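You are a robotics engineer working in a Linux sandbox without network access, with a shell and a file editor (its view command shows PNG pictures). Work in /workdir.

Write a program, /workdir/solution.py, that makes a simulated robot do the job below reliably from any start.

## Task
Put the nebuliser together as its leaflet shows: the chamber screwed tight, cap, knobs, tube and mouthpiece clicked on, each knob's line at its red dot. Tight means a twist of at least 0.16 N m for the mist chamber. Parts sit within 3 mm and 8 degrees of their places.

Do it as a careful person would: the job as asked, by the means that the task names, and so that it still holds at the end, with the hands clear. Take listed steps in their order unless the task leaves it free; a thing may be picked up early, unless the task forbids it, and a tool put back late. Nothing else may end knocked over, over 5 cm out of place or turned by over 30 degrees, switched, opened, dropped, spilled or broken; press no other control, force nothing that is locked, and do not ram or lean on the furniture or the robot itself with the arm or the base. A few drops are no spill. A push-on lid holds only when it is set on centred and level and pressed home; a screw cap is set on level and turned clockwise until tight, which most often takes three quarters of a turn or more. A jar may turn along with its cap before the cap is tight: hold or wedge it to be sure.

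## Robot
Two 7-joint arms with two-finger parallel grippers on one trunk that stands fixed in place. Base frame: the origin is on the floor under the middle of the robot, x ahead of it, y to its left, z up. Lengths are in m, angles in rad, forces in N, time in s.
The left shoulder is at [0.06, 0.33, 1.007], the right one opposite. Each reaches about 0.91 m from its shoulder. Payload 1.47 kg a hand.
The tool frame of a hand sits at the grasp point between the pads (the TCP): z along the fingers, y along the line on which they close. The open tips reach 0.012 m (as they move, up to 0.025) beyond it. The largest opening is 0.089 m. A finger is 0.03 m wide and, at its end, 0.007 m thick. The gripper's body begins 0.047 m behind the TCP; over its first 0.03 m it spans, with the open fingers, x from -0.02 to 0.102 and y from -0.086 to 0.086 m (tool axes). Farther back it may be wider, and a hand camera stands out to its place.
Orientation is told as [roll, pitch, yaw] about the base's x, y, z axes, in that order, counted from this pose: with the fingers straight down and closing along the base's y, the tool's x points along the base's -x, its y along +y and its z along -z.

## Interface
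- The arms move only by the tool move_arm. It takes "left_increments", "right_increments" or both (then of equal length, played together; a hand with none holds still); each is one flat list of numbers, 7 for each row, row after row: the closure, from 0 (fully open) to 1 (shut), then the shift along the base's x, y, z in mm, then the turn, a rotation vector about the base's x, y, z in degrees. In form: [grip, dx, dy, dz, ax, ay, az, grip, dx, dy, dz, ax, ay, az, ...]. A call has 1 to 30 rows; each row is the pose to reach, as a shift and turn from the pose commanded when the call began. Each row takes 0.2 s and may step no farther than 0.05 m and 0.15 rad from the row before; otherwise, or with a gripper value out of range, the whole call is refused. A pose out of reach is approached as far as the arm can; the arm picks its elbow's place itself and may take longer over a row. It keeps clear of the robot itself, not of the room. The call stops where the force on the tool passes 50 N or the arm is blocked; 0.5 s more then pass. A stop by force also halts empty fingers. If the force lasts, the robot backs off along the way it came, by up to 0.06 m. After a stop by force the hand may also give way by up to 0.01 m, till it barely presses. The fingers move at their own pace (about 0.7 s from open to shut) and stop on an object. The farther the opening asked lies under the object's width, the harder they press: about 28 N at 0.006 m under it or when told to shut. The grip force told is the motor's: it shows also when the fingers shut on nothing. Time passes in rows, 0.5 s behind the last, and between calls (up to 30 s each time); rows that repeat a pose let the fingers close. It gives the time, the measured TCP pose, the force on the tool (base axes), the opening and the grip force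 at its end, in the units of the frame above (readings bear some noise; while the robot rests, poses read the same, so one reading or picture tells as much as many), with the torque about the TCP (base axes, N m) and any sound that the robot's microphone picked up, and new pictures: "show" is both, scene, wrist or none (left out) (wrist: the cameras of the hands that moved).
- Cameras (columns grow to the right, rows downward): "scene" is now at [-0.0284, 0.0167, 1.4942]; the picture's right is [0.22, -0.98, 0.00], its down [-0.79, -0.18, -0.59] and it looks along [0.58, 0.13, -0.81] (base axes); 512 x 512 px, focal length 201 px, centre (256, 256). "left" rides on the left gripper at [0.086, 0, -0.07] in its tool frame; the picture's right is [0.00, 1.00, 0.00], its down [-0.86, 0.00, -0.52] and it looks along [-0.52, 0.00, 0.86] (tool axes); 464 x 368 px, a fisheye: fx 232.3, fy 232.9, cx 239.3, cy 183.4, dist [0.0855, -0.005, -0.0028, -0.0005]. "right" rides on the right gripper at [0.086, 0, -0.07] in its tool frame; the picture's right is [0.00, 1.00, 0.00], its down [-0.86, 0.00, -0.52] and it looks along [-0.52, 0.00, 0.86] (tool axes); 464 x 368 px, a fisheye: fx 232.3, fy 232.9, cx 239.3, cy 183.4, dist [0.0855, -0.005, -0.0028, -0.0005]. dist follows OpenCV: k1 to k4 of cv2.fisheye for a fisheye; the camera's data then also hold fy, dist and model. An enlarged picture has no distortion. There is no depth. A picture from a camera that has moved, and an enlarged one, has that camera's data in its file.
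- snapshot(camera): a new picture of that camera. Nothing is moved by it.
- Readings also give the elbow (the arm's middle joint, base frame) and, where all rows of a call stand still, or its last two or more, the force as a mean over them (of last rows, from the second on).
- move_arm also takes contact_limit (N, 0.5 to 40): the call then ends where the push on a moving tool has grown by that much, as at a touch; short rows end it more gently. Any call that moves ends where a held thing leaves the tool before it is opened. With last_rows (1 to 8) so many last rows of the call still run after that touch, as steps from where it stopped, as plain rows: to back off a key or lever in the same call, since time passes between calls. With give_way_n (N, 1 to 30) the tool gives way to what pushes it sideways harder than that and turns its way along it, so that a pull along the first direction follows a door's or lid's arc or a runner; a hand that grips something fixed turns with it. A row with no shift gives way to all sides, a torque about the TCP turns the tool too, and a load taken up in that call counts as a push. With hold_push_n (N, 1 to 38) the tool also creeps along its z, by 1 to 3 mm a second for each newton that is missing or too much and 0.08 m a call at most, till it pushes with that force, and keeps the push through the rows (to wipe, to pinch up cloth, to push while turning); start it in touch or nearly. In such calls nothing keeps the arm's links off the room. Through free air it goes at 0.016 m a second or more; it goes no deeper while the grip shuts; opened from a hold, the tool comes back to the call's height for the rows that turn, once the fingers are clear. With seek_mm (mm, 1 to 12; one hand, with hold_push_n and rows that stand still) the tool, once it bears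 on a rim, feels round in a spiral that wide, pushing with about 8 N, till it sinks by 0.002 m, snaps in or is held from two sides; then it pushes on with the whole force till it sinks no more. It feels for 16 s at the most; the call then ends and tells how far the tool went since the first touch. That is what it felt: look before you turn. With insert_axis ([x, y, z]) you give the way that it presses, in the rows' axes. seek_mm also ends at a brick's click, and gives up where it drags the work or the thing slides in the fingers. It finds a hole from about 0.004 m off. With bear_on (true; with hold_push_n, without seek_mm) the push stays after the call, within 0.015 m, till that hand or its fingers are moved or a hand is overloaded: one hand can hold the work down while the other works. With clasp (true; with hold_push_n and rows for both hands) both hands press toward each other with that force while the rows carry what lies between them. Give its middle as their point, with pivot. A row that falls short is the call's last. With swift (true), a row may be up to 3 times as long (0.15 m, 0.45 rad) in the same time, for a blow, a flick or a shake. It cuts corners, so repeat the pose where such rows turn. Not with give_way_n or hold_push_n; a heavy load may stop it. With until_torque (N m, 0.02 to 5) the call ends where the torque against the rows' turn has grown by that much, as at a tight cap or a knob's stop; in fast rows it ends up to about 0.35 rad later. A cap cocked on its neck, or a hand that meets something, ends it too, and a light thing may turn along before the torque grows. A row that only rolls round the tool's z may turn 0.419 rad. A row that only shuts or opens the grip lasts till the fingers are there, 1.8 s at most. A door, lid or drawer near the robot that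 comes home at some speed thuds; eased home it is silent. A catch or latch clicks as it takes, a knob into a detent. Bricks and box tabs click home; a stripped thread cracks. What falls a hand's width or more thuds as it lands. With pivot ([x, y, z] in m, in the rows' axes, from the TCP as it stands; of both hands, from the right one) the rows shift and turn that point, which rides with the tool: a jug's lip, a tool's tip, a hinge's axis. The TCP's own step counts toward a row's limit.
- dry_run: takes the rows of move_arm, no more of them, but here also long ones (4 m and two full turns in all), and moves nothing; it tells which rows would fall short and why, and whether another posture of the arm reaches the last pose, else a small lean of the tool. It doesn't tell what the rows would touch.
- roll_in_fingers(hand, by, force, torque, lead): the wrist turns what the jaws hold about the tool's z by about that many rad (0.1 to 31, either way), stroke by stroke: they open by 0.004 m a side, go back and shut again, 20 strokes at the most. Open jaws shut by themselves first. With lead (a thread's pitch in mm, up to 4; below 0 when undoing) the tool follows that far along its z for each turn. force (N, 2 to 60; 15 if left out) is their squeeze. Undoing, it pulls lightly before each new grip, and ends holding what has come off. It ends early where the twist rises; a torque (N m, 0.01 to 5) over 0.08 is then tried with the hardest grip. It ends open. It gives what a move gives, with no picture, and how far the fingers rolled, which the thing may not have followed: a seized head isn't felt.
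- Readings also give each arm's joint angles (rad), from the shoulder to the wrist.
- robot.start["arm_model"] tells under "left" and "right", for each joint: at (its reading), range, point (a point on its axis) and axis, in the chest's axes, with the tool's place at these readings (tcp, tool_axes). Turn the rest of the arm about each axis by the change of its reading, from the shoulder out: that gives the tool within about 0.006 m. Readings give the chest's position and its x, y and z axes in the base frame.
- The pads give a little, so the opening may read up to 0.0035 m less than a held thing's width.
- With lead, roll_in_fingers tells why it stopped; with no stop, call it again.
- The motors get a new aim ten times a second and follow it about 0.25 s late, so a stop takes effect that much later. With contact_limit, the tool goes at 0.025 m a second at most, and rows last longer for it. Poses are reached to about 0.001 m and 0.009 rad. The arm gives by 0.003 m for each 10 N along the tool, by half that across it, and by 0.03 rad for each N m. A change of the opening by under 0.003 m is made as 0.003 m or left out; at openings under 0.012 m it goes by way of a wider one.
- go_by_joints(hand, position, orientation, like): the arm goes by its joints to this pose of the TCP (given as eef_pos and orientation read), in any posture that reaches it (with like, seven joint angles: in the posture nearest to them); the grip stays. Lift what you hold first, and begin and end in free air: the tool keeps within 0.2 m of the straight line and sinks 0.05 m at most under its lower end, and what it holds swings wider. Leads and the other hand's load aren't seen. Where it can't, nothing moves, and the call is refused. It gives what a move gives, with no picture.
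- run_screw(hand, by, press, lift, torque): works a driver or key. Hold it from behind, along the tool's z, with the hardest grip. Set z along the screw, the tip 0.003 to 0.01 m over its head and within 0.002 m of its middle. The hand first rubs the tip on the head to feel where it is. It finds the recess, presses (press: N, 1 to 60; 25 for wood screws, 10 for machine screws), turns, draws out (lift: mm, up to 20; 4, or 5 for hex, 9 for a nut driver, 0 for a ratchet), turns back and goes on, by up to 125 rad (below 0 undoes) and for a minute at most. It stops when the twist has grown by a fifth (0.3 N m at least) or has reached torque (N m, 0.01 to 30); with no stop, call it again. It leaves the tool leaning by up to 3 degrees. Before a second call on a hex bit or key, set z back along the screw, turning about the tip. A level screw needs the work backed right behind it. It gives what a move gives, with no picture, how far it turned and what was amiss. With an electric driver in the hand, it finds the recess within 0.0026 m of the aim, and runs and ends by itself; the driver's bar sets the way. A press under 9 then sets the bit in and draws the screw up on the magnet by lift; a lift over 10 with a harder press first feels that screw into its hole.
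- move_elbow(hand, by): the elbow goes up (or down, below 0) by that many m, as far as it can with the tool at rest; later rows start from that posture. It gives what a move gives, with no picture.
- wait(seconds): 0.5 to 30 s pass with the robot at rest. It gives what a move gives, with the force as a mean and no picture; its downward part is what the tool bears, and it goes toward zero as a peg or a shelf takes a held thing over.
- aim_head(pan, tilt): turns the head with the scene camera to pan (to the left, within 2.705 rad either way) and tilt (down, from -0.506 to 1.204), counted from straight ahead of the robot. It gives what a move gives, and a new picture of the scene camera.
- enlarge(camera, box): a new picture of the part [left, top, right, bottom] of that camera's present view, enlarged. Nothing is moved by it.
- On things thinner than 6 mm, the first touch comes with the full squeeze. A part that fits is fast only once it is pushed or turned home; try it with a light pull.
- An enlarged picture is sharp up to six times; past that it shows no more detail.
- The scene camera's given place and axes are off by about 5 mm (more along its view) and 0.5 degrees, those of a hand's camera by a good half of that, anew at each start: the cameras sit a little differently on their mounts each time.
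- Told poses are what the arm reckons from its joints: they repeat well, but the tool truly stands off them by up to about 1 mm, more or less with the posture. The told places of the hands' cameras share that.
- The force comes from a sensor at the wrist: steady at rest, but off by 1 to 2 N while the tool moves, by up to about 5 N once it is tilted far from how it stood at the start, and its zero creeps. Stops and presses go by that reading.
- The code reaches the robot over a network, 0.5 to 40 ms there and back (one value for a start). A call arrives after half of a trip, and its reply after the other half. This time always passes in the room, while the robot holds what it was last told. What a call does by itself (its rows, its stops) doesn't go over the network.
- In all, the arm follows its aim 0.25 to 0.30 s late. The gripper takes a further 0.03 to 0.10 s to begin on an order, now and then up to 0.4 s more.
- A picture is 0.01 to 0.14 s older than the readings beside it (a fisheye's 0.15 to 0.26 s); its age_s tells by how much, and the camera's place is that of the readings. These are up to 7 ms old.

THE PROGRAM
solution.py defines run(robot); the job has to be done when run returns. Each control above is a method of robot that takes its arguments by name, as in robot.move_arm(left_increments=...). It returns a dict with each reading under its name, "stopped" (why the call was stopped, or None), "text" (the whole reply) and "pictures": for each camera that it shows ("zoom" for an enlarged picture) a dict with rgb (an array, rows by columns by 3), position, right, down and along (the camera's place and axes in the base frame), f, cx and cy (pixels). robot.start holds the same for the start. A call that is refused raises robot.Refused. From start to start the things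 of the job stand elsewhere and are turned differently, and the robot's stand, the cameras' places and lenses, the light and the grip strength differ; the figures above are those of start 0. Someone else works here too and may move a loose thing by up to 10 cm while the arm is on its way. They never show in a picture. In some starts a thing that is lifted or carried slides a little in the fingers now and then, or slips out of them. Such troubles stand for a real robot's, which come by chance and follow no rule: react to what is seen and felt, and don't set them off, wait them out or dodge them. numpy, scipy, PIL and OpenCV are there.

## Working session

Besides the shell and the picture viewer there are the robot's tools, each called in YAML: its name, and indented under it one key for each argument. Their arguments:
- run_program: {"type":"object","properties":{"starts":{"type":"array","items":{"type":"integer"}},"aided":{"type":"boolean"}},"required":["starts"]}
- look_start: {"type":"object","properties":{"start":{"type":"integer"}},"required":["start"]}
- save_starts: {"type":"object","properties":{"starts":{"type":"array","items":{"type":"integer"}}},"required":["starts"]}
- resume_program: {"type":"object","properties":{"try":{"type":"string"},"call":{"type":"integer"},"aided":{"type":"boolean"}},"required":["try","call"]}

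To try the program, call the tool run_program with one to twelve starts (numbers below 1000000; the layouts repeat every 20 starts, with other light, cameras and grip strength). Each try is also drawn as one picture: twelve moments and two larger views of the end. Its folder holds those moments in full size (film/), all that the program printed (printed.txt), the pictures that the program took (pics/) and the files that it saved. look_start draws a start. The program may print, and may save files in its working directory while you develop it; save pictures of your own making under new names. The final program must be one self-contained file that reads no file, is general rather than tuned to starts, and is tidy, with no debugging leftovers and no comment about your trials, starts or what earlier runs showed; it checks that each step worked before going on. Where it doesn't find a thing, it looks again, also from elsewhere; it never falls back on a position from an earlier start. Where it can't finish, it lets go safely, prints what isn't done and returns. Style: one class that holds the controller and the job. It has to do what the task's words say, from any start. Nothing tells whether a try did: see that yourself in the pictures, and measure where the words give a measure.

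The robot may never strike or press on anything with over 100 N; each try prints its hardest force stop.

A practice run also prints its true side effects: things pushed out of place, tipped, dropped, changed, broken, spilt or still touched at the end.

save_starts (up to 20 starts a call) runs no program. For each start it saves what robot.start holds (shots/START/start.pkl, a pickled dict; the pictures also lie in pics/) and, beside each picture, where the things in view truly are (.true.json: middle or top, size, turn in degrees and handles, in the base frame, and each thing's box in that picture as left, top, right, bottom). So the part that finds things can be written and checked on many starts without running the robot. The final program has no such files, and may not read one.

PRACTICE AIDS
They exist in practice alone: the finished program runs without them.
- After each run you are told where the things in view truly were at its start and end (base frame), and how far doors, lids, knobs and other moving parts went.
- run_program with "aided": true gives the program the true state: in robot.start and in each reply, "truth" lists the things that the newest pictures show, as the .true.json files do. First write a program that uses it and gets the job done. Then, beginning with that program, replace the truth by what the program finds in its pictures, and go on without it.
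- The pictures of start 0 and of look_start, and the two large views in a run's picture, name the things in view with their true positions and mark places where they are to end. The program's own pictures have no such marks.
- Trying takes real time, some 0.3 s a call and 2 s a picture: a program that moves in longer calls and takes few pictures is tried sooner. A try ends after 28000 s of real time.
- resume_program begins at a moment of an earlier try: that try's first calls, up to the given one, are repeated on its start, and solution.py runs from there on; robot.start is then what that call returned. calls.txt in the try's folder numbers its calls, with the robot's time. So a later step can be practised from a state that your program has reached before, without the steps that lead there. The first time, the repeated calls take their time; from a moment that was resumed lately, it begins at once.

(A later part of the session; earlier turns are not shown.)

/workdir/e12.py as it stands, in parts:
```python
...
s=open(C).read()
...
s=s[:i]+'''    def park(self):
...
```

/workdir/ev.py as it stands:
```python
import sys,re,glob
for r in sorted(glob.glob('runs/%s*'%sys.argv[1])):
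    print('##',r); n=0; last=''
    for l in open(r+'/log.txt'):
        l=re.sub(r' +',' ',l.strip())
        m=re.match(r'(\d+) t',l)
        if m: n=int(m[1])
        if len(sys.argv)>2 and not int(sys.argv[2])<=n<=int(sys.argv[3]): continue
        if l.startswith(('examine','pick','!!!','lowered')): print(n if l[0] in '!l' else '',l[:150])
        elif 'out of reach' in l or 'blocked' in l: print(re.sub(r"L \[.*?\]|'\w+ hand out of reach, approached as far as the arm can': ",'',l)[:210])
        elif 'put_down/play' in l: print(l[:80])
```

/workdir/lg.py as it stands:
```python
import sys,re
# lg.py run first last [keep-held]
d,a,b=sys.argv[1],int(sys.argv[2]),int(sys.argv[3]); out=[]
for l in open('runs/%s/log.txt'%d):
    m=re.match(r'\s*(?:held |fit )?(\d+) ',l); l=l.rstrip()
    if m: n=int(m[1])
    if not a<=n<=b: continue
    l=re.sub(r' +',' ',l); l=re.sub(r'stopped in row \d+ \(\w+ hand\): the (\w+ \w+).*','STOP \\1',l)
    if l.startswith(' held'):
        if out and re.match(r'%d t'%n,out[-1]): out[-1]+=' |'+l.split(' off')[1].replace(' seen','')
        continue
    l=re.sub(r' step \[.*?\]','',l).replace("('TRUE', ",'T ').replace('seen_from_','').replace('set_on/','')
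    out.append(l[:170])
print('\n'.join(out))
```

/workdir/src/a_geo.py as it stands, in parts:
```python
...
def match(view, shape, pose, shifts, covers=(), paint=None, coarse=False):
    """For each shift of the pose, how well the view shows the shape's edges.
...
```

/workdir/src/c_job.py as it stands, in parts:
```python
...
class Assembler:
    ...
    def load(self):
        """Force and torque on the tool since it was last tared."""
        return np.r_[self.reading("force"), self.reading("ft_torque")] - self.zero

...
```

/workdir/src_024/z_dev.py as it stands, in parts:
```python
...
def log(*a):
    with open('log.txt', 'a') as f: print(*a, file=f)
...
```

```bash
cd /workdir && python3 ev.py 025_start24 | cut -c1-190| head -70
```

```text
## runs/025_start24
 pick 34 air filter right w 22 [ 688.58 -108.83 750.73] yaw 1.8 sl 0.0 bearing 30 tilt 27 effort 8
43 !!!!! TROUBLE injected drop of air filter
 examine 57 air filter [703.73 0.74 811.82] sl 90 dir 158 share 0.84 [0.702, -0.001, 0.814] 90
 pick 65 air filter right w 22 [713.61 -3.23 813.72] yaw -164.1 sl 89.8 bearing 158 tilt -25 effort 152
70 !!!!! TROUBLE the fingers met something at the air filter
72 t225 hover/travel/play r [685.36 4.87 845.92] yaw 114.8 sl 155.3  w 88.8 0 {'row 10 (row 10: the arm is stretched; short by 0.002 m and 0.122 rad)'}
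74 t227 park/hover/play r [683.46 3.67 876.42] yaw 114.8 sl 155.3  w 88.8 0 {'row 2 (row 2: the arm is stretched; short by 0.031 m and 0.0 rad)'}
 examine 87 air filter [702.35 -0.18 814.15] sl 92 dir -22 share 0.86 [0.702, -0.001, 0.814] 90
 pick 95 air filter right w 21.3 [692.46 3.76 814.38] yaw -17.1 sl 91.9 bearing 68 tilt 0 effort 157
96 t290 approach/travel/play r [700.26 -4.13 868.12] yaw 67.1 sl 179.8  w 41.3 0 {'row 15 (row 15: the arm is stretched; short by 0.005 m and 0.017 rad)'}
98 t291 pick/take/play r [700.56 -3.23 865.32] yaw 67.6 sl 179.6  w 41.3 0 {'row 1 (row 1: the arm is stretched; short by 0.007 m and 0.017 rad)'}
103 t296 take/settle/play r [700.16 0.67 845.42] yaw 68.6 sl 179.6  w 41.3 0 {'row 1 (row 1: the arm is stretched; short by 0.004 m and 0.0 rad)'}
107 t313 put_down/travel/play r [697.96 -1.03 870.42] yaw 68.6 sl 179.7  w 19.2 2 {'row 1 (row 1: the arm is stretched; short by 0.015 m and 0.0 rad)'}
107 !!!!! TROUBLE the right hand does not get to its place
108 t314 recover/lift/play r [695.96 -2.03 885.82] yaw 68.6 sl 179.6  w 19.2 2 {'row 5 (row 5: the arm is stretched; short by 0.005 m and 0.0 rad)'}
110 t334 recover/put_down/play r [543.66 -22.93 774.52] yaw 19.3 sl 114.8 L [0.1
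 examine 123 air filter [568.91 -13.12 762.39] sl 91 dir -71 share 0.93 [0.569, -0.013, 0.762] 90
 pick 131 air filter left w 22 [565.35 -3.08 761.96] yaw -65.9 sl 90.7 bearing -71 tilt -15 effort 47
140 t415 rearrange/put_down/play l [548.8 93.1 774.6] yaw -19.3 sl 104.1 L [ 0.7
 pick 147 air filter left w 22 [566.34 86.21 750.73] yaw 1.8 sl 0.0 bearing -20 tilt 20 effort 7
166 lowered air filter True gap -0.2
 pick 175 filter cap right w 36 [ 690.87 -178.16 750.73] yaw 1.7 sl 0.0 bearing 30 tilt 27 effort 3
185 !!!!! TROUBLE injected drop of filter cap
 examine 212 filter cap [ 676.18 -316.16 757.35] sl 90 dir -180 share 0.78 [0.676, -0.317, 0.758] 90
 pick 220 filter cap right w 36 [ 688.53 -316.1 757.73] yaw 93.3 sl 90.0 bearing 0 tilt 60 effort 46
224 !!!!! TROUBLE the fingers met something at the filter cap
 examine 236 filter cap [ 676.03 -316.39 757.41] sl 90 dir -178 share 0.74 [0.676, -0.317, 0.758] 90
 pick 244 filter cap right w 36 [ 688.37 -316.02 757.77] yaw -93.9 sl 90.1 bearing 2 tilt 5 effort 72
248 !!!!! TROUBLE the fingers met something at the filter cap
 examine 262 filter cap [ 676.29 -316.01 757.21] sl 90 dir -178 share 0.82 [0.676, -0.317, 0.758] 90
 pick 270 filter cap right w 36 [ 688.63 -315.62 757.73] yaw 95.5 sl 90.0 bearing 17 tilt 75 effort 73
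274 !!!!! TROUBLE the fingers met something at the filter cap
 examine 286 filter cap [ 676.03 -315.6 757.48] sl 90 dir -177 share 0.77 [0.676, -0.316, 0.758] 90
 pick 294 filter cap right w 36 [ 688.36 -314.88 757.74] yaw 92.2 sl 90.0 bearing 3 tilt 15 effort 86
298 !!!!! TROUBLE the fingers met something at the filter cap
 examine 310 filter cap [ 676. -315.53 757.59] sl 90 dir -177 share 0.75 [0.676, -0.316, 0.758] 90
 pick 318 filter cap right w 24.7 [ 688.33 -314.82 757.73] yaw -86.8 sl 90.0 bearing -87 tilt 20 effort 88
322 !!!!! TROUBLE the fingers met something at the filter cap
 examine 336 filter cap [ 676.01 -315.52 757.38] sl 90 dir -177 share 0.77 [0.676, -0.316, 0.758] 90
 pick 344 filter cap right w 24.7 [ 688.34 -314.81 757.73] yaw 96.0 sl 90.0 bearing 93 tilt 20 effort 88
355 t1073 rearrange/put_down/play r [558.66 70.67 783.72] yaw 59.5 sl 105.0 L [0
 examine 368 filter cap [566.78 85.8 769.57] sl 90 dir 150 share 0.87 [0.567, 0.085, 0.769] 90
 pick 376 filter cap left w 36 [577.45 79.57 768.73] yaw 120.1 sl 89.9 bearing -30 tilt 60 effort 46
385 t1158 rearrange/put_down/play l [569.1 76. 781.5] yaw -80.0 sl 150.2 L [ 0.4
 pick 392 filter cap left w 36 [566.92 86.71 750.73] yaw 1.7 sl 0.0 bearing -20 tilt 20 effort 2
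408 lowered filter cap True gap 1.3
 pick 430 mist knob right w 24 [ 608.47 -110.7 750.73] yaw 1.5 sl 0.0 bearing 30 tilt 20 effort 3
442 !!!!! TROUBLE injected drop of mist knob
 examine 455 mist knob [612.01 26.76 759.34] sl 180 dir 28 share 0.86 [0.612, 0.026, 0.759] 180
 pick 463 mist knob right w 24 [612.01 26.76 767.34] yaw -163.9 sl 179.9 bearing 28 tilt 75 effort 77
472 t1357 rearrange/put_down/play r [566.96 50.97 782.22] yaw 100.3 sl 165.0 L [
 examine 485 mist knob [570.63 37.34 763.35] sl 90 dir -80 share 0.71 [0.57, 0.037, 0.763] 90
 pick 493 mist knob left w 24 [569.17 45.51 762.73] yaw -0.7 sl 89.6 bearing -80 tilt -15 effort 48
504 t1439 rearrange/put_down/play l [553.1 74.2 774.2] yaw 40.7 sl 105.6 L [0.2 
 pick 512 mist knob left w 24 [567.51 86.08 750.73] yaw -116.5 sl 0.0 bearing -90 tilt 20 effort 7
513 !!!!! TROUBLE the mist knob is not where it was
 pick 521 mist knob left w 24 [558.57 -7.08 750.73] yaw -122.9 sl 0.0 bearing -100 tilt 20 effort 7
541 lowered mist knob True gap 1.7
 pick 562 timer knob right w 24 [ 610.77 -180.76 750.73] yaw 1.5 sl 0.0 bearing 20 tilt 20 effort 3
582 lowered timer knob True gap 1.8
 pick 606 cup holder ring left w 51.6 [592.7 187.67 750.73] yaw 1.5 sl 0.0 bearing -20 tilt 20 effort 2
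625 lowered cup holder ring True gap -0.1
 pick 632 medicine cup left w 46 [590.78 272.33 750.73] yaw 1.8 sl 0.0 bearing -20 tilt 20 effort 4
643 !!!!! TROUBLE injected drop of medicine cup
 examine 656 medicine cup [655.03 170.15 771.39] sl 75 dir 21 share 0.95 [0.655, 0.17, 0.772] 75
 pick 664 medicine cup left w 46 [641.04 164.72 767.65] yaw 16.3 sl 75.5 bearing 36 tilt -5 effort 68
674 t1798 rearrange/put_down/play l [551.9 141.6 795.6] yaw -19.2 sl 109.8 L [ 0
 pick 682 medicine cup left w 46 [567.99 142.94 750.73] yaw 1.8 sl 0.0 bearing -20 tilt 20 effort 4
702 lowered medicine cup True gap 0.2
```

```bash
cd /workdir && python3 lg.py 025_start20 140 175 | cut -c1-200; python3 ev.py 025_start20 | grep -v "t[0-9]" | cut -c1-150 | tail -22
```

```text
140 t396 hover/travel/play l [620.1 252.2 900. ] yaw 115.3 sl 158.4 L [0.2 0. 0.3 0.02] w 88.3 0
 pick 140 filter cap right w 36 [549.24 -30.53 749.22] yaw -0.4 sl 0.0 bearing 30 tilt 20 effort 2
141 t400 approach/travel/play r [549.78 -30.18 820.25] yaw 29.9 sl 159.8 L [-1. -0.5 -0.2 0.02] w 55.7 0
 fit 142 measure filter cap 0.57 [552.22 -30.42 749.22] yaw -0.4 sl 0.0 T [0.553, -0.03], 0.751, 96.0, 180)
143 t401 pick/take/play r [551.58 -30.18 812.05] yaw 30.1 sl 160.0 L [-1. -0.5 -0.2 0.02] w 55.7 0
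144 t403 pick/take/play r [552.28 -30.58 785.95] yaw 29.9 sl 159.9 L [-0.9 -0.5 -0.2 0.03] w 55.7 0
145 t404 take/grip/play r [552.28 -30.68 786.05] yaw 29.9 sl 159.9 L [-0. -0.1 0. -0. ] w 35.5 23
 fit 146 above filter cap 0.64 [551.81 -30.79 749.22] yaw -150.0 sl 0.0 T [0.554, -0.03], 0.751, 96.0, 180)
147 t406 lift/play r [551.88 -30.48 805.85] yaw 29.9 sl 159.9 L [-0.1 0.1 -0.2 -0.03] w 35.5 22 | [1.6 0.6 1.6] tilt 180 yaw 96.0
148 t410 travel/play r [665.48 43.72 881.25] yaw 29.9 sl 159.9 L [-0. 0.3 -0.1 -0.03] w 35.5 23 | [2. 0.4 2.2] tilt 180 yaw 96.0
 fit 149 match_base nebuliser base 0.81 [678.35 18.36 749.46] yaw -0.4 sl 0.0 T [0.679, 0.019], 0.751, 0.0, 0)
150 t412 play r [707.18 68.62 881.75] yaw 30.0 sl 159.9 L [-0. -0.2 -0.2 -0.01] w 35.5 22 | [2.3 0.5 1.7] tilt 180 yaw 96.0
151 t414 play r [707.58 68.12 866.85] yaw 29.9 sl 159.9 L [ 0.3 0.6 -0.1 -0.02] w 35.5 22 | [1.9 1. 2.6] tilt 180 yaw 96.0
 fit 153 side filter cap 0.78 [707.97 68.42 830.89] yaw -150.0 sl 0.1 T [0.709, 0.069], 0.832, 96.0, 180)
 fit 153 above filter cap 0.57 [706.62 67.86 830.02] yaw -150.0 sl 0.0 T [0.709, 0.069], 0.832, 96.0, 180)
 fit 153 side filter cap 0.78 [708.13 68.56 831. ] yaw -150.0 sl 1.2 T [0.709, 0.069], 0.832, 96.0, 180)
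 fit 153 above filter cap 0.69 [707.59 68.3 830.98] yaw -150.0 sl 1.2 T [0.709, 0.069], 0.832, 96.0, 180)
154 t417 play r [707.58 68.42 862.45] yaw 29.9 sl 159.9 L [-0.1 0.1 0.1 -0.02] w 35.5 23 | [2.4 0.8 2. ] tilt 180 yaw 96.0
155 t418 lower/lower/play r [707.68 68.72 857.65] yaw 29.9 sl 159.9 L [0. 0. 0.5 0.01] w 35.5 22 STOP force on | [2.3 0.5 2.8] tilt 180 yaw 96.0
156 t420 yields/bear/play r [707.68 67.82 856.75] yaw 29.9 sl 160.1 L [ 1.2 -0.2 2.6 0.01] w 35.5 23 | [2.4 0.5 2.7] tilt 180 yaw 96.0
157 t421 yields/bear/play r [706.88 67.52 855.25] yaw 29.9 sl 160.2 L [ 0.7 -0.2 6.4 0.02] w 35.5 22 | [2.2 0.8 2.2] tilt 180 yaw 96.0
158 t422 lower/lower/play r [706.68 67.12 856.35] yaw 29.9 sl 160.7 L [0.7 0.1 3.2 0. ] w 35.5 23 STOP force on | [2.6 1.4 2.1] tilt 180 yaw 96.0
159 t423 yields/bear/play r [706.48 67.12 856.45] yaw 29.9 sl 160.6 L [1.1 0.3 3.4 0. ] w 35.5 23 | [2.7 1.3 2. ] tilt 180 yaw 96.0
160 t425 yields/bear/play r [705.98 66.52 855.05] yaw 29.9 sl 161.0 L [0.4 0.4 6. 0.01] w 35.5 22 | [2.4 1. 2.4] tilt 180 yaw 97.0
161 t426 lower/lower/play r [705.38 66.52 856.15] yaw 29.8 sl 160.9 L [0.9 0.3 3. 0. ] w 35.5 23 STOP force on | [2.9 1. 2.3] tilt 180 yaw 97.0
162 t427 yields/bear/play r [705.38 66.22 855.95] yaw 29.7 sl 161.1 L [ 0.9 -0.1 3.3 0.01] w 35.5 22 | [2. 1.3 2.5] tilt 180 yaw 96.0
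163 t428 yields/bear/play r [704.78 66.12 854.85] yaw 30.2 sl 161.6 L [1.4 0.6 6.9 0. ] w 35.5 22 | [2.8 0.6 2.6] tilt 180 yaw 97.0
164 t430 lower/lower/play r [704.28 65.82 855.85] yaw 30.2 sl 161.5 L [0.5 0. 3.2 0. ] w 35.5 23 STOP force on | [2.2 0.8 2.6] tilt 180 yaw 97.0
165 t431 yields/bear/play r [704.28 65.62 856.05] yaw 30.2 sl 161.6 L [ 1.2 -0.1 3.2 0.01] w 35.5 22 | [2.3 1. 2.4] tilt 180 yaw 97.0
166 t432 yields/bear/play r [703.38 65.22 854.15] yaw 30.2 sl 162.2 L [1.3 0.4 6.8 0.01] w 35.5 22 | [2.4 0.6 3.3] tilt 180 yaw 97.0
167 t433 lower/lower/play r [702.98 65.02 855.15] yaw 30.2 sl 162.3 L [-0.3 -0.6 3.3 0.02] w 35.5 23 STOP force on | [2.8 0.8 3.3] tilt 180 yaw 97.0
168 t434 yields/bear/play r [702.58 64.52 855.35] yaw 30.1 sl 162.4 L [ 1. 0.8 3.2 -0.01] w 35.5 22 | [2.3 1.2 3.1] tilt 180 yaw 97.0
169 t436 yields/bear/play r [702.18 64.02 853.95] yaw 30.1 sl 162.7 L [-0.7 -1.4 7.3 0.02] w 35.5 22 | [1.8 0.9 3.4] tilt 180 yaw 97.0
170 t437 unload/bear/play r [702.18 63.92 856.35] yaw 30.2 sl 162.7 L [ 0.1 -0.2 1.7 0.02] w 35.5 23 | [1.8 1. 3. ] tilt 180 yaw 97.0
171 t438 unload/bear/play r [702.68 64.92 857.35] yaw 30.1 sl 162.1 L [-0.1 -0.6 0.3 0.02] w 35.5 22 | [2.1 0.8 3.1] tilt 179 yaw 97.0
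172 t439 lower/lower/play r [702.78 65.12 860.45] yaw 30.1 sl 162.0 L [ 0.2 0. -0.2 0.01] w 35.5 22 | [2. 0.5 3. ] tilt 179 yaw 97.0
173 t440 lower/settle/play r [705.28 66.02 858.55] yaw 30.1 sl 162.0 L [0.1 0. 0. 0.01] w 35.5 22 | [2.5 0.7 2.9] tilt 179 yaw 97.0
174 t441 lower/settle/play r [705.28 66.02 858.45] yaw 30.1 sl 162.0 L [ 0.1 -0.1 -0.1 0.01] w 35.5 22 | [2.5 0.7 3. ] tilt 179 yaw 97.0
175 t442 lower/settle/play r [705.98 66.92 857.65] yaw 30.1 sl 162.1 L [ 0.3 -0.1 0. 0. ] w 35.5 22 | [2.8 0.8 2.8] tilt 180 yaw 97.0
 pick 34 air filter right w 22 [ 666.59 -132. 749.22] yaw -0.4 sl 0.0 bearing 30 tilt 20 effort 7
53 lowered air filter True gap -0.2
 pick 60 filter cap right w 36 [ 666.13 -201.29 749.22] yaw -0.4 sl 0.0 bearing 30 tilt 20 effort 2
70 !!!!! TROUBLE injected drop of filter cap
 examine 83 filter cap [618.26 -90.74 767.18] sl 90 dir 143 share 0.90 [0.619, -0.091, 0.769] 90
 pick 91 filter cap right w 24.7 [628.11 -98.18 767.29] yaw -83.4 sl 90.2 bearing 53 tilt 20 effort 84
 examine 115 filter cap [549.98 68.25 768.24] sl 90 dir -30 share 0.85 [0.551, 0.069, 0.769] 90
 pick 123 filter cap left w 36 [539.28 74.41 767.36] yaw -25.6 sl 90.3 bearing -30 tilt -15 effort 50
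 pick 140 filter cap right w 36 [549.24 -30.53 749.22] yaw -0.4 sl 0.0 bearing 30 tilt 20 effort 2
281 lowered filter cap False gap 19.2
430 lowered filter cap False gap 21.6
513 !!!!! TROUBLE the right hand does not get to its place
 pick 527 filter cap left w 36 [551.08 70.24 749.22] yaw -0.4 sl 0.0 bearing -20 tilt 20 effort 2
668 lowered filter cap False gap 21.8
814 lowered filter cap False gap 21.4
978 !!!!! TROUBLE the left hand does not get to its place
 pick 993 filter cap right w 36 [551.92 -33.84 749.22] yaw -0.4 sl 0.0 bearing 30 tilt 20 effort 2
1141 lowered filter cap False gap 16.7
1215 !!!!! TROUBLE the right hand does not get to its place
```

```bash
cd /workdir && cat > y1.py <<'E'
import re,glob,sys
for r in sorted(glob.glob('runs/021*')+glob.glob('runs/024*')+glob.glob('runs/025_start2[124]')) if len(sys.argv)<2 else sorted(glob.glob('runs/%s*'%sys.argv[1])):
    seq=[]
    for l in open(r+'/log.txt'):
        m=re.match(r'(\d+) t\d+ (\S+) \w \[(.*?)\].*? L \[(.*?)\]',l)
        if m and ('lower' in m[2] or 'yields' in m[2]) and 'settle' not in m[2]:
            seq.append(('y' if 'yields' in m[2] else 'L' if 'stopped' in l else 'u',float(m[3].split()[2]),float(m[4].split()[2])))
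        if 'lowered' in l:
            if any(s[0]=='y' for s in seq):
                g=float(l.split()[-1]); z0=seq[-1][1]-g
                print(r[5:],l.split('lowered')[1].strip(),' '.join('%s%.1f/%.0f'%(a,z-z0,f) for a,z,f in seq[:22]))
            seq=[]
E
python3 y1.py; python3 ev.py 025_start24 702 1100 | cut -c1-150
```

```text
024_start23 filter cap True gap 1.2 L7.9/1 y7.8/4 y7.8/8 u11.5/0 L7.8/1 y7.9/4 y1.2/1 L1.2/1
024_start23 mouthpiece True gap 5.9 L10.4/0 y10.3/3 y6.9/5 L5.9/1
024_start31 timer knob True gap 1.2 L9.8/0 y6.5/0 L1.2/1
025_start21 filter cap True gap 1.4 L7.9/0 y4.0/0 L1.4/1
025_start21 mist chamber True gap 15.8 L15.9/1 y15.9/4 y15.8/7
025_start21 mouthpiece True gap 5.8 L10.7/0 y10.6/3 y9.0/8 L5.8/0
025_start22 timer knob True gap 2.0 L10.2/1 y7.1/1 L2.0/1
025_start24 mist chamber True gap 15.9 L16.0/1 y16.1/4 y15.9/7
## runs/025_start24
702 lowered medicine cup True gap 0.2
 pick 709 green baffle left w 27 [677.96 189.66 750.73] yaw 2.4 sl 0.0 bearing -20 tilt 20 effort 19
727 lowered green baffle True gap 0.4
 pick 734 mist chamber left w 60 [696.03 275.65 750.73] yaw 1.9 sl 0.0 bearing -20 tilt 20 effort 2
754 lowered mist chamber True gap 15.9
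885 !!!!! TROUBLE the mist chamber does not sit right
 examine 898 mist chamber [689.59 -1.69 843.28] sl 0 dir -83 share 0.77 [0.689, -0.002, 0.843] 0
 pick 903 mist chamber right w 60 [689.59 -1.69 802.73] yaw 1.2 sl 0.0 bearing 30 tilt 20 effort 2
914 !!!!! TROUBLE the mist chamber does not come up
 examine 924 mist chamber [689.2 -1.99 843.1 ] sl 0 dir -70 share 0.82 [0.689, -0.002, 0.843] 0
 pick 929 mist chamber right w 60 [689.2 -1.99 802.73] yaw 0.6 sl 0.0 bearing 30 tilt 20 effort 2
939 !!!!! TROUBLE the mist chamber does not come up
 examine 949 mist chamber [688.13 -2.08 843.44] sl 0 dir -101 share 0.74 [0.688, -0.003, 0.843] 0
 pick 954 mist chamber right w 60 [688.13 -2.08 802.73] yaw 1.2 sl 0.0 bearing 30 tilt 20 effort 2
964 !!!!! TROUBLE the mist chamber does not come up
 examine 977 mist chamber [687.53 -2.38 843.23] sl 0 dir -71 share 0.83 [0.687, -0.003, 0.843] 0
 pick 982 mist chamber right w 60 [687.53 -2.38 802.73] yaw 0.4 sl 0.0 bearing 30 tilt 20 effort 2
996 !!!!! TROUBLE the mist chamber does not come up
 examine 1012 mist chamber [685.76 -3.03 843.32] sl 0 dir -85 share 0.79 [0.686, -0.003, 0.843] 0
 pick 1017 mist chamber right w 60 [685.76 -3.03 802.73] yaw 0.8 sl 0.0 bearing 30 tilt 20 effort 2
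1027 !!!!! TROUBLE the mist chamber does not come up
 examine 1039 mist chamber [685.3 -3.57 843.29] sl 0 dir -74 share 0.81 [0.685, -0.004, 0.843] 0
 pick 1044 mist chamber right w 60 [685.3 -3.57 802.73] yaw 1.2 sl 0.0 bearing 30 tilt 20 effort 2
1054 !!!!! TROUBLE the mist chamber does not come up
```

```bash
cd /workdir && python3 lg.py 025_start24 742 886 | grep -v "settle" | sed 's/screw_tight\///; s/\/play l//' | cut -c1-140
```

```text
742 t1915 travel [639.3 15.2 934.2] yaw -20.1 sl 160.0 L [ 0. 0.3 -0.5 -0.01] w 60.4 27 | [-0.3 -0. -0.1] tilt 0 yaw 2.0
 fit 743 match_base nebuliser base 1.00 [693.73 40.65 751.08] yaw 1.8 sl 0.0 T [0.694, 0.04], 0.751, 2.0, 0)
 fit 744 above cup holder ring 1.00 [695.61 -3.65 813.73] yaw 1.8 sl 0.0 T [0.695, -0.004], 0.814, 2.0, 0)
745 t1918 play l [696.6 -3.6 933.4] yaw -19.9 sl 159.8 L [ 0.1 -0.1 -0.3 0. ] w 60.4 27 | [-0.6 -0.1 0.7] tilt 0 yaw 2.0
746 t1919 play l [696.4 -4.7 919.8] yaw -20.0 sl 159.3 L [ 0. -0.4 -0.7 0.02] w 60.4 27 | [0.4 0.1 0.3] tilt 1 yaw 2.0
 fit 748 side mist chamber 0.75 [697.65 -4.98 862.5 ] yaw 159.9 sl 0.4 T [0.696, -0.004], 0.862, 2.0, 1)
 fit 748 above mist chamber 0.84 [695.92 -4.22 861.72] yaw 159.9 sl 0.5 T [0.696, -0.004], 0.862, 2.0, 1)
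 fit 748 side mist chamber 0.75 [697.65 -4.98 862.5 ] yaw 159.9 sl 0.4 T [0.696, -0.004], 0.862, 2.0, 1)
 fit 748 above mist chamber 0.76 [696.35 -4.5 862.5 ] yaw 159.9 sl 0.4 T [0.696, -0.004], 0.862, 2.0, 1)
749 t1925 play l [696.8 -4.6 914.8] yaw -20.0 sl 159.8 L [-0.1 0. -0.5 0. ] w 60.4 26 | [0.1 0. 0.3] tilt 0 yaw 2.0
751 t1930 lower/lower [696.6 -3.8 876.6] yaw -19.9 sl 159.8 L [0. 0.1 1.1 0. ] w 60.4 27 STOP force on | [ 0.4 -0.8 0.5] tilt 0 yaw 2.0
752 t1932 yields/bear [696.6 -4. 876.7] yaw -20.0 sl 160.0 L [0.1 0. 3.9 0.02] w 60.4 28 | [-0.6 -0.6 0.4] tilt 0 yaw 2.0
753 t1933 yields/bear [696.6 -3.9 876.5] yaw -19.9 sl 160.0 L [ 1. -0.6 7.2 0.03] w 60.4 28 | [-0.6 -0.7 0.6] tilt 0 yaw 2.0
754 t1935 unload/bear [696.4 -4.2 876.7] yaw -19.9 sl 160.0 L [ 0.3 -0.2 0.9 0. ] w 60.4 26 | [-0.4 -0.5 0.4] tilt 0 yaw 2.0
 lowered mist chamber True gap 15.9
755 t1936 bear [696.9 -4.2 876.9] yaw -20.0 sl 160.3 L [-0.2 0.6 5.6 -0.01] w 60.4 27 | [ 0.2 -0.5 0.2] tilt 1 yaw 2.0
756 t1939 play l [693. -6.2 868.7] yaw -70.3 sl 160.6 L [-0.5 -2.9 -3.4 0.01] w 60.4 27 | [-0.8 -0.2 0.4] tilt 0 yaw -48.0
757 t1940 unload [693.3 -6.2 868.8] yaw -70.1 sl 160.6 L [-1.5 -2.3 -5.6 -0.01] w 60.4 27 | [-0.1 -0.1 0.3] tilt 0 yaw -48.0
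758 t1941 unload [693.9 -6.2 869. ] yaw -70.0 sl 160.5 L [ 0.2 -0.5 -7.1 -0.02] w 60.4 27 | [-0.7 -0.1 0.1] tilt 0 yaw -48.0
759 t1943 play l [694. -6.4 868.9] yaw -70.0 sl 160.6 L [ 0. 0. 0.2 -0.05] w 72.5 0
760 t1947 play l [693.6 -3.3 867.1] yaw 10.2 sl 153.0 L [0.1 0.1 0.9 0.04] w 72.5 0
762 t1949 grip [693.4 -5.4 864.8] yaw 10.2 sl 152.9 L [ 0.7 -2.8 0.7 0. ] w 59.5 24
763 t1950 bear [693.4 -5.4 864.8] yaw 10.2 sl 152.9 L [ 2.1 -2.5 5. 0.04] w 59.5 24 | [-0.7 -1.1 0.1] tilt 0 yaw -48.0
764 t1954 play l [692.6 -5.5 864.3] yaw -70.2 sl 152.6 L [ 4.7 -7.7 3.7 -0.04] w 59.5 23 | [-0.3 -0.2 -0.4] tilt 0 yaw 232.0
765 t1956 unload/bear [692.6 -5.4 864.3] yaw -70.4 sl 152.6 L [ 2.4 -5.3 1. -0.02] w 59.5 23 | [-0.3 -0.3 -0.4] tilt 0 yaw 232.0
766 t1957 unload [693.1 -5.4 864.1] yaw -70.3 sl 152.6 L [ 1.5 -3.8 1.3 -0.05] w 59.5 23 | [-0.7 -0.3 -0.2] tilt 0 yaw 232.0
767 t1958 unload [693.4 -5.2 863.6] yaw -70.3 sl 152.7 L [-1.7 -1.9 2.2 -0.06] w 59.5 23 | [-1. -0.5 0.3] tilt 0 yaw 232.0
768 t1959 unload/bear [693.4 -5.2 863.6] yaw -70.3 sl 152.7 L [-3.3 -1.5 0.8 -0.07] w 59.5 24 | [-1. -0.5 0.3] tilt 0 yaw 232.0
769 t1960 unload [693.4 -5.2 863.6] yaw -70.2 sl 152.7 L [-3.2 -0.3 -0.2 -0.08] w 59.5 23 | [-1. -0.5 0.3] tilt 0 yaw 232.0
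770 t1962 unload [692.9 -5.5 864.4] yaw -70.4 sl 152.6 L [ 1.2 -0.3 -2.3 -0.08] w 59.5 24 | [-0.6 -0.2 -0.5] tilt 0 yaw 232.0
771 t1964 play l [692.8 -5.8 864.6] yaw -70.7 sl 152.9 L [-0.4 0.3 0. -0.06] w 71.6 0
772 t1967 play l [692.9 -3.3 863.9] yaw 10.0 sl 152.7 L [-0.2 0. 0.1 0. ] w 71.6 0
774 t1970 grip [693.5 -5.2 864.4] yaw 10.2 sl 152.8 L [ 1.1 -2.3 0.8 -0.02] w 60.4 26
775 t1971 bear [693.5 -5.2 864.3] yaw 10.2 sl 152.9 L [-0.1 -1.5 2.7 -0.02] w 60.4 27 | [-0.6 -0.2 -0.4] tilt 0 yaw 232.0
776 t1974 play l [692.2 -6.1 863.1] yaw -69.9 sl 152.8 L [ 2.7 -7.4 1.4 -0.04] w 60.4 26 | [ 0.4 0.3 -0.3] tilt 0 yaw 152.0
777 t1976 unload [692.3 -6.1 863.1] yaw -69.8 sl 152.8 L [-0.9 -3.6 2.6 -0.07] w 60.4 26 | [ 0.2 0.3 -0.3] tilt 0 yaw 152.0
778 t1977 unload/bear [692.3 -6.1 863.2] yaw -69.8 sl 152.9 L [-0.1 -3.3 -0.5 -0.08] w 60.4 27 | [ 0.3 0.3 -0.4] tilt 0 yaw 152.0
779 t1978 unload [692.3 -6.1 863.2] yaw -69.8 sl 152.9 L [-1.1 -1.9 -0.3 -0.09] w 60.4 27 | [ 0.3 0.3 -0.4] tilt 0 yaw 152.0
780 t1979 unload [692.3 -6.1 863.2] yaw -69.8 sl 153.0 L [-0.9 -2. -0.3 -0.1] w 60.4 27 | [ 0.3 0.3 -0.4] tilt 0 yaw 152.0
781 t1980 unload [692.4 -6.1 863.2] yaw -69.7 sl 153.0 L [-2.3 -0.6 0.2 -0.12] w 60.4 27 | [ 0.2 0.3 -0.4] tilt 0 yaw 152.0
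782 t1981 unload [692.4 -6.1 863.2] yaw -69.6 sl 153.0 L [-1.3 -1.5 -0.3 -0.11] w 60.4 27 | [ 0.2 0.3 -0.4] tilt 0 yaw 152.0
783 t1982 play l [693.3 -5. 864.6] yaw -70.1 sl 152.7 L [ 0.1 0.3 -0.1 -0.08] w 72.5 0
784 t1986 play l [693.1 -4.5 863.5] yaw 10.3 sl 153.3 L [ 0.3 0.4 -0.3 -0.03] w 72.5 0
786 t1988 grip [693.9 -5.4 865. ] yaw 10.2 sl 153.3 L [ 0.6 -2.4 -0.1 -0.02] w 60.0 24
787 t1990 bear [693.9 -5.4 865. ] yaw 10.2 sl 153.2 L [ 1.8 -2.5 3. -0.02] w 60.0 24 | [ 0.2 0.3 -0.3] tilt 0 yaw 152.0
788 t1993 play l [691. -7.8 864.3] yaw -70.0 sl 152.8 L [ 1.5 -8.1 0.9 -0.04] w 60.0 25 | [ 0.2 0. -0.6] tilt 0 yaw 72.0
789 t1994 unload [691. -7.8 864.3] yaw -70.0 sl 152.8 L [-1. -5.8 1.9 -0.08] w 60.0 24 | [ 0.2 0. -0.6] tilt 0 yaw 72.0
790 t1996 unload/bear [691. -7.7 864.3] yaw -70.0 sl 152.8 L [-0.7 -4.9 -0.1 -0.11] w 60.0 24 | [ 0.2 -0.1 -0.6] tilt 0 yaw 72.0
791 t1997 unload [691.1 -7.8 864.3] yaw -69.9 sl 152.8 L [-2.5 -2.1 0.7 -0.11] w 60.0 24 | [ 0.1 0. -0.6] tilt 0 yaw 72.0
792 t1998 unload [691. -7.8 864.3] yaw -69.8 sl 152.8 L [-0.2 -3. 0. -0.11] w 60.0 24 | [ 0.2 0. -0.6] tilt 0 yaw 72.0
793 t1999 unload [691.1 -7.8 864.3] yaw -69.8 sl 152.9 L [-1.2 -2. 0.7 -0.1] w 60.0 24 | [ 0.1 -0. -0.6] tilt 0 yaw 72.0
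794 t2000 unload [691.1 -7.8 864.3] yaw -69.7 sl 152.9 L [ 0.1 -2.2 1.1 -0.09] w 60.0 24 | [ 0.1 -0. -0.6] tilt 0 yaw 72.0
795 t2001 play l [691.7 -6.7 862.8] yaw -70.0 sl 153.2 L [-0.4 0.4 -0.4 -0.07] w 72.0 0
796 t2004 play l [693.5 -4. 864. ] yaw 10.2 sl 153.2 L [ 0. 0.3 -0.1 -0.02] w 72.0 0
797 t2006 grip [693.3 -5.2 864.6] yaw 10.2 sl 153.2 L [ 0.3 -2.5 0.6 -0.01] w 60.0 26
798 t2007 bear [693.3 -5.2 864.6] yaw 10.2 sl 153.2 L [ 1.5 -2.2 3.1 -0.03] w 60.0 25 | [ 0.1 -0. -0.6] tilt 0 yaw 72.0
799 t2011 play l [689.3 -8.6 863.8] yaw -70.4 sl 152.8 L [-1.1 -9.8 1.4 -0.06] w 60.0 26 | [ 0. -0.5 0.2] tilt 0 yaw -8.0
800 t2012 unload [689.3 -8.6 863.8] yaw -70.4 sl 152.8 L [-1.6 -7.3 1.9 -0.08] w 60.0 25 | [ 0. -0.5 0.2] tilt 0 yaw -8.0
801 t2013 unload/bear [689.3 -8.6 863.8] yaw -70.3 sl 152.8 L [-0.6 -6.7 -0.2 -0.08] w 60.0 26 | [ 0. -0.5 0.2] tilt 0 yaw -8.0
802 t2014 unload [689.3 -8.6 863.8] yaw -70.2 sl 152.9 L [-2.4 -3.7 0.6 -0.07] w 60.0 26 | [ 0. -0.6 0.2] tilt 0 yaw -8.0
803 t2015 unload [689.3 -8.6 863.8] yaw -70.2 sl 152.9 L [-3.3 -2.2 1.1 -0.07] w 60.0 26 | [ 0. -0.6 0.2] tilt 0 yaw -8.0
804 t2016 unload [689.3 -8.6 863.8] yaw -70.0 sl 152.9 L [ 0.7 -2.8 0.1 -0.08] w 60.0 25 | [ 0. -0.6 0.2] tilt 0 yaw -8.0
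805 t2018 unload [689.4 -8.7 863.8] yaw -70.0 sl 153.0 L [-2.9 -0.4 1.2 -0.08] w 60.0 26 | [-0. -0.5 0.2] tilt 0 yaw -8.0
806 t2018 play l [690.8 -7.3 863.4] yaw -70.3 sl 153.3 L [-0.4 0. -0.3 -0.06] w 72.0 0
807 t2022 play l [693.5 -4.3 864.5] yaw 10.4 sl 152.7 L [-0.3 0. -0.2 0. ] w 72.0 0
809 t2024 grip [693.2 -4.9 864.5] yaw 10.3 sl 152.7 L [ 0.8 -2.6 0.2 -0.01] w 59.2 23
810 t2025 bear [693.2 -4.9 864.4] yaw 10.3 sl 152.7 L [ 0.9 -2.5 3.8 0.02] w 59.2 24 | [-0. -0.5 0.3] tilt 0 yaw 22.0
811 t2029 play l [690.3 -7.4 863.6] yaw -69.9 sl 152.6 L [-1.5 -7.2 3.4 0. ] w 59.2 24 | [-0.8 -0.6 0.1] tilt 0 yaw -59.0
812 t2031 unload/bear [690.3 -7.4 863.6] yaw -69.9 sl 152.6 L [-3. -5.8 0.7 -0.01] w 59.2 23 | [-0.8 0.4 0.1] tilt 0 yaw -59.0
813 t2032 unload [690.3 -7.4 863.6] yaw -69.9 sl 152.6 L [-1.8 -4.1 -0.2 -0.07] w 59.2 23 | [-0.8 0.4 0.1] tilt 0 yaw -59.0
814 t2033 unload [690.3 -7.4 863.6] yaw -69.9 sl 152.6 L [-0.3 -3.5 -0.2 -0.08] w 59.2 24 | [-0.9 0.4 0.1] tilt 0 yaw -59.0
815 t2034 unload [690.3 -7.4 863.6] yaw -69.8 sl 152.7 L [-1.2 -2. -0.2 -0.08] w 59.2 24 | [-0.8 0.4 0.1] tilt 0 yaw -58.0
816 t2035 unload [690.3 -7.4 863.6] yaw -69.8 sl 152.7 L [-2.5 -0.6 -0.1 -0.07] w 59.2 23 | [-0.8 0.4 0.1] tilt 0 yaw -58.0
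817 t2036 unload [690.3 -7.4 863.6] yaw -69.7 sl 152.7 L [-1.4 -2. -0.2 -0.06] w 59.2 24 | [-0.8 0.4 0.1] tilt 0 yaw -58.0
818 t2037 play l [690.8 -6.8 863.8] yaw -70.1 sl 153.0 L [-0.1 0.2 0.1 -0.05] w 71.6 0
819 t2041 play l [692.8 -3.8 863.7] yaw 9.9 sl 152.6 L [-0.2 0.2 -0.2 -0.01] w 71.6 0
821 t2043 grip [694.3 -1.5 864.4] yaw 9.9 sl 153.1 L [-1.5 2.2 0.6 0.03] w 60.0 26
822 t2044 bear [694.3 -1.5 864.4] yaw 9.9 sl 153.0 L [0. 2.5 2.5 0.02] w 60.0 26 | [-0.8 0.4 0.1] tilt 0 yaw -54.0
823 t2048 play l [691.2 -8.1 863.8] yaw -70.1 sl 153.1 L [-7.2 0. 4. 0.04] w 60.0 27 | [-0.3 0.9 -0.3] tilt 0 yaw 226.0
824 t2049 unload/bear [691.2 -8.2 863.8] yaw -70.5 sl 153.1 L [-5.4 -0.6 -0.4 0.03] w 60.0 27 | [-0.3 1. -0.3] tilt 0 yaw 226.0
825 t2050 unload [690.9 -8.2 863.6] yaw -70.7 sl 153.0 L [-4.2 -1.1 -1.6 0. ] w 60.0 27 | [-0.1 1. -0.1] tilt 0 yaw 226.0
826 t2052 unload [690.1 -8.1 863.5] yaw -70.7 sl 152.9 L [-2.9 -0.8 -1.9 -0.05] w 60.0 26 | [-0.3 0.9 -0. ] tilt 0 yaw 226.0
827 t2053 unload [690.1 -8. 863.5] yaw -70.7 sl 152.9 L [-0.9 -2.1 -2.8 -0.06] w 60.0 27 | [-0.3 0.8 -0. ] tilt 0 yaw 226.0
828 t2054 unload [690.1 -8. 863.5] yaw -70.7 sl 152.9 L [-0.8 -2.1 -2.8 -0.06] w 60.0 27 | [-0.3 0.8 -0. ] tilt 0 yaw 226.0
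829 t2055 unload [690.1 -8. 863.5] yaw -70.6 sl 152.9 L [ 0.3 -2.2 -3.4 -0.08] w 60.0 27 | [-0.3 0.8 -0. ] tilt 0 yaw 226.0
830 t2056 play l [690.2 -8.1 863.7] yaw -70.6 sl 152.9 L [-0.2 0.1 -0.1 -0.04] w 72.0 0
831 t2060 play l [695.1 -2.1 866.4] yaw 10.5 sl 153.0 L [-0.3 0.1 0. -0.01] w 72.0 0
834 t2063 grip [694. -1.5 864.6] yaw 10.5 sl 153.0 L [-0.7 3.1 1.5 0.01] w 60.4 25
835 t2064 bear [694. -1.5 864.6] yaw 10.6 sl 153.0 L [-0.2 2.8 3. -0.06] w 60.4 26 | [ 0.7 0.8 -0. ] tilt 0 yaw 258.0
836 t2068 play l [691. -7.6 864. ] yaw -69.7 sl 153.0 L [-7.6 0.2 3.7 0.01] w 60.4 25 | [0.3 0.2 0.6] tilt 0 yaw 178.0
837 t2070 unload/bear [691.2 -7.6 864.1] yaw -69.6 sl 153.1 L [-5.3 -0.5 -0.7 -0.02] w 60.4 25 | [0.1 0.2 0.5] tilt 0 yaw 178.0
838 t2071 unload [690.7 -7.6 863.9] yaw -69.7 sl 153.0 L [-3.3 -0.4 -1.4 -0.04] w 60.4 26 | [0.6 0.2 0.7] tilt 0 yaw 178.0
839 t2072 unload [690.7 -7.5 863.9] yaw -69.7 sl 152.9 L [-2.5 -0.9 -1.6 -0.05] w 60.4 26 | [0.5 0.2 0.7] tilt 0 yaw 178.0
840 t2073 unload [690.7 -7.5 863.9] yaw -69.7 sl 152.9 L [-0.5 -2.2 -2.4 -0.09] w 60.4 25 | [0.5 0.2 0.7] tilt 0 yaw 178.0
841 t2074 unload [690.7 -7.5 863.9] yaw -69.7 sl 152.9 L [-2.1 -1.3 -2.4 -0.08] w 60.4 26 | [0.5 0.2 0.7] tilt 0 yaw 178.0
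842 t2075 unload [690.7 -7.5 863.9] yaw -69.6 sl 152.9 L [ 0.2 -2.4 -3. -0.09] w 60.4 25 | [0.5 0.2 0.7] tilt 0 yaw 178.0
843 t2076 play l [690.7 -7.5 864. ] yaw -69.7 sl 152.9 L [ 0. 0.3 0.1 -0.06] w 72.0 0
844 t2080 play l [694.1 -1.9 866.6] yaw 10.1 sl 152.8 L [ 0.1 0.2 0.1 -0.01] w 72.0 0
847 t2084 grip [694.3 -1.4 864.4] yaw 10.1 sl 152.8 L [-0.4 2.7 1.9 0.02] w 60.4 26
848 t2085 bear [694.3 -1.4 864.4] yaw 10.1 sl 152.8 L [1.2 1.8 3.3 0. ] w 60.4 25 | [0.5 0.2 0.7] tilt 0 yaw 191.0
849 t2088 play l [691.1 -7.3 863.9] yaw -70.2 sl 152.9 L [-6.5 -1.1 3.2 0.02] w 60.4 25 | [-0.3 -0.3 0.2] tilt 0 yaw 110.0
850 t2090 unload/bear [691.4 -7.3 864. ] yaw -70.1 sl 152.9 L [-5.1 -0.6 0.3 -0.03] w 60.4 26 | [-0.5 -0.3 0.1] tilt 0 yaw 110.0
851 t2091 unload [690.8 -7.3 863.7] yaw -70.3 sl 152.8 L [-2.7 -1.6 -1.1 -0.04] w 60.4 25 | [-0.1 -0.3 0.4] tilt 0 yaw 110.0
852 t2092 unload [690.8 -7.3 863.8] yaw -70.2 sl 152.8 L [-2.5 -0.6 -0.8 -0.06] w 60.4 25 | [-0. -0.3 0.3] tilt 0 yaw 110.0
853 t2093 unload [690.8 -7.3 863.8] yaw -70.1 sl 152.8 L [-1.4 -2. -2. -0.06] w 60.4 25 | [-0. -0.3 0.3] tilt 0 yaw 110.0
854 t2094 unload [690.8 -7.3 863.8] yaw -70.1 sl 152.8 L [-1.3 -2. -1.9 -0.07] w 60.4 26 | [-0. -0.3 0.3] tilt 0 yaw 110.0
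855 t2095 unload [690.8 -7.2 863.8] yaw -70.1 sl 152.7 L [-1. -2.3 -3.2 0. ] w 60.4 25 | [-0.1 -0.4 0.3] tilt 0 yaw 110.0
856 t2097 play l [691. -7.2 864. ] yaw -70.0 sl 152.7 L [ 0.2 0.2 0.3 -0.05] w 72.0 0
857 t2100 play l [694.4 -2.9 866.1] yaw 9.8 sl 153.0 L [ 0.1 0.4 0.3 -0.03] w 72.0 0
859 t2103 grip [693.8 -1.5 864.7] yaw 9.7 sl 153.0 L [-1.5 2.9 1.4 0. ] w 59.5 24
860 t2104 bear [693.7 -1.5 864.7] yaw 9.8 sl 152.9 L [ 1. 2. 2.8 -0.02] w 59.5 24 | [-0. -0.4 0.3] tilt 0 yaw 109.0
861 t2108 play l [691.3 -6.8 864.1] yaw -70.4 sl 153.1 L [-7.5 -0.5 3.5 0.03] w 59.5 24 | [-0.3 0.2 -0.1] tilt 0 yaw 29.0
862 t2109 unload/bear [691.7 -6.9 864.2] yaw -70.3 sl 153.2 L [-6.3 0.3 0.2 -0.01] w 59.5 23 | [-0.6 0.3 -0.2] tilt 1 yaw 29.0
863 t2110 unload [690.8 -6.9 863.9] yaw -70.4 sl 153.0 L [-4.9 -0.1 -0.8 -0.08] w 59.5 24 | [-0.8 0.3 0.1] tilt 0 yaw 29.0
864 t2111 unload [690.7 -6.7 863.8] yaw -70.4 sl 152.9 L [-2.6 -1. -1.4 -0.09] w 59.5 23 | [-0.8 0.1 0.2] tilt 0 yaw 29.0
865 t2112 unload [690.6 -6.7 863.8] yaw -70.4 sl 152.9 L [ 0.1 -2.4 -2.2 -0.08] w 59.5 24 | [-0.7 0.1 0.2] tilt 0 yaw 29.0
866 t2114 unload [690.7 -6.7 863.8] yaw -70.3 sl 152.9 L [-1.4 -1.6 -2.4 -0.1] w 59.5 23 | [-0.8 0.1 0.2] tilt 0 yaw 29.0
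867 t2115 unload [690.6 -6.7 863.8] yaw -70.3 sl 152.9 L [ 0.9 -2.7 -3. -0.1] w 59.5 23 | [-0.7 0.1 0.2] tilt 0 yaw 29.0
868 t2116 play l [690.7 -6.7 863.9] yaw -70.3 sl 152.9 L [ 0.2 0.3 -0.3 -0.07] w 71.6 0
869 t2120 play l [694.5 -1.9 866.1] yaw 9.9 sl 153.0 L [-0.4 0.2 0. 0. ] w 71.6 0
871 t2122 grip [694.5 -1.4 864.9] yaw 9.9 sl 153.0 L [-0.5 2.8 1.7 0.02] w 59.5 26
872 t2123 bear [694.4 -1.4 864.9] yaw 9.9 sl 152.9 L [1.5 1.7 2.8 0.05] w 59.5 25 | [-0.7 0.1 0.2] tilt 0 yaw 48.0
873 t2126 play l [693.5 -5. 864.5] yaw -35.1 sl 152.9 L [ 2.3 0.9 0.2 -0.22] w 59.5 25 STOP torque grew | [ 0.3 -0.9 0.6] tilt 0 yaw 3.0
874 t2127 play l [693.5 -5.1 864.5] yaw -36.2 sl 153.0 L [ 0.1 -0.2 -0.2 0.21] w 59.5 25 | [ 0.3 -0.9 0.6] tilt 0 yaw 2.0
875 t2128 play l [693.4 -5.2 864.5] yaw -38.4 sl 153.0 L [-0.4 -0.7 -0.2 0.23] w 59.5 26 | [ 0.3 -0.9 0.6] tilt 0 yaw 0.0
876 t2129 play l [693.3 -5.3 864.5] yaw -40.3 sl 152.9 L [ 0.3 -2.3 -0.2 0.26] w 59.5 26 | [0.3 0.1 0.6] tilt 0 yaw -2.0
877 t2130 play l [693.1 -5.5 864.5] yaw -42.3 sl 152.9 L [ 0.4 -2.8 -0.2 0.29] w 59.5 26 | [0.3 0.2 0.6] tilt 0 yaw -4.0
878 t2131 play l [693.1 -5.6 864.3] yaw -44.1 sl 152.9 L [ 0.5 -2.9 0.2 0.3] w 59.5 25 | [0.2 0.2 0.8] tilt 0 yaw -6.0
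879 t2132 play l [693. -5.7 864.2] yaw -46.2 sl 152.9 L [ 0.3 -3. 0. 0.31] w 59.5 26 | [0.2 0.1 0.9] tilt 0 yaw -8.0
880 t2134 play l [692.6 -5.6 864.2] yaw -47.7 sl 152.9 L [-0.9 -2.2 0.1 0.51] w 59.5 26 | [-0.5 -0. -0.1] tilt 0 yaw -9.0
881 t2134 play l [692.7 -5.6 864. ] yaw -47.6 sl 152.9 L [ 1. -2.3 0.1 0.04] w 59.5 26 | [-0.6 -0. 0.1] tilt 0 yaw -9.0
882 t2136 unload [692.8 -5.6 864. ] yaw -47.6 sl 152.9 L [-1.4 -1.4 0.3 0.05] w 59.5 25 | [-0.7 -0. 0.1] tilt 0 yaw -9.0
883 t2137 unload [692.8 -5.6 864. ] yaw -47.6 sl 152.9 L [-0.1 -0.4 0.1 0. ] w 59.5 26 | [-0.7 -0. 0.1] tilt 0 yaw -9.0
884 t2138 release [692.8 -5.7 864.1] yaw -47.6 sl 152.9 L [ 0.2 0.5 -0.1 -0.03] w 71.6 0
885 t2140 release [692.8 -5.6 939.6] yaw -47.6 sl 152.9 L [ 0.3 -0.1 -0.3 0. ] w 71.6 0
 fit 886 side mist chamber 0.69 [690.99 -2.35 803.83] yaw 1.8 sl 0.1 T [0.689, -0.002], 0.803, -9.0, 0)
```

```bash
cd /workdir && cat > y2.py <<'E'
import re,glob,sys,pickle
for r in sorted(sum([glob.glob('runs/%s*'%a) for a in sys.argv[1:]],[])):
    seq=[];on=False;n=0;strokes=0;gap=None;fm=0
    for l in open(r+'/log.txt'):
        if 'lowered mist chamber' in l: gap=l.split()[-1]
        m=re.match(r'(\d+) t\d+ (\S+) \w \[(.*?)\] yaw (\S+).*? L \[(.*?)\]',l)
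        if m and 'screw_tight' in m[2]:
            n=int(m[1]); strokes+='grip' in m[2]; L=list(map(float,m[5].split())); fm=max(fm,(L[0]**2+L[1]**2)**.5)
            if 'torque' in l: on=True
            if on and m[2].endswith('screw_tight/play'): seq.append('%.0f:%.2f'%(float(m[4]),L[3]))
    if not n: continue
    f=[f for f in sorted(glob.glob(r+'/v*.pkl')) if int(f[-8:-4])>n][1]
    T=pickle.load(open(f,'rb'))['T']; g=lambda k:T.get(k,{}).get('yaw')
    print(r[5:],'gap',gap,'strokes',strokes,'F%.0f'%fm,'yaw',g('mist chamber'),g('nebuliser base'),T.get('mist chamber',{}).get('foot_top_z'),' '.join(seq[-12:]))
E
python3 y2.py 015 021 024 025
```

```text
015_start2 gap None strokes 9 F6 yaw -91.0 -91.0 [0.803, 0.883] 
015_start4 gap None strokes 9 F7 yaw -88.0 -88.0 [0.803, 0.883] 
021_start20 gap None strokes 9 F3 yaw -91.0 -91.0 [0.803, 0.883] -6:-0.22 -7:0.24 -9:0.24 -11:0.25 -13:0.29 -15:0.27 -17:0.26 -18:0.82 -18:0.05
021_start31 gap None strokes 9 F5 yaw -87.0 -88.0 [0.803, 0.883] -9:-0.24 -10:0.25 -12:0.26 -14:0.26 -16:0.27 -18:0.20 -20:0.44 -20:0.29
024_start23 gap 8.5 strokes 9 F6 yaw -87.0 -87.0 [0.803, 0.883] -12:-0.16 -13:0.30 -15:0.34 -17:0.31 -19:0.34 -21:0.37 -21:0.83 -21:0.07
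025_start21 gap 15.8 strokes 9 F6 yaw -108.0 -91.0 [0.803, 0.883] -25:-0.16 -26:0.26 -28:0.25 -30:0.29 -32:0.30 -34:0.28 -36:0.33 -38:0.49 -38:0.10
025_start24 gap 15.9 strokes 10 F10 yaw -99.0 -91.0 [0.803, 0.883] -35:-0.22 -36:0.21 -38:0.23 -40:0.26 -42:0.29 -44:0.30 -46:0.31 -48:0.51 -48:0.04
```

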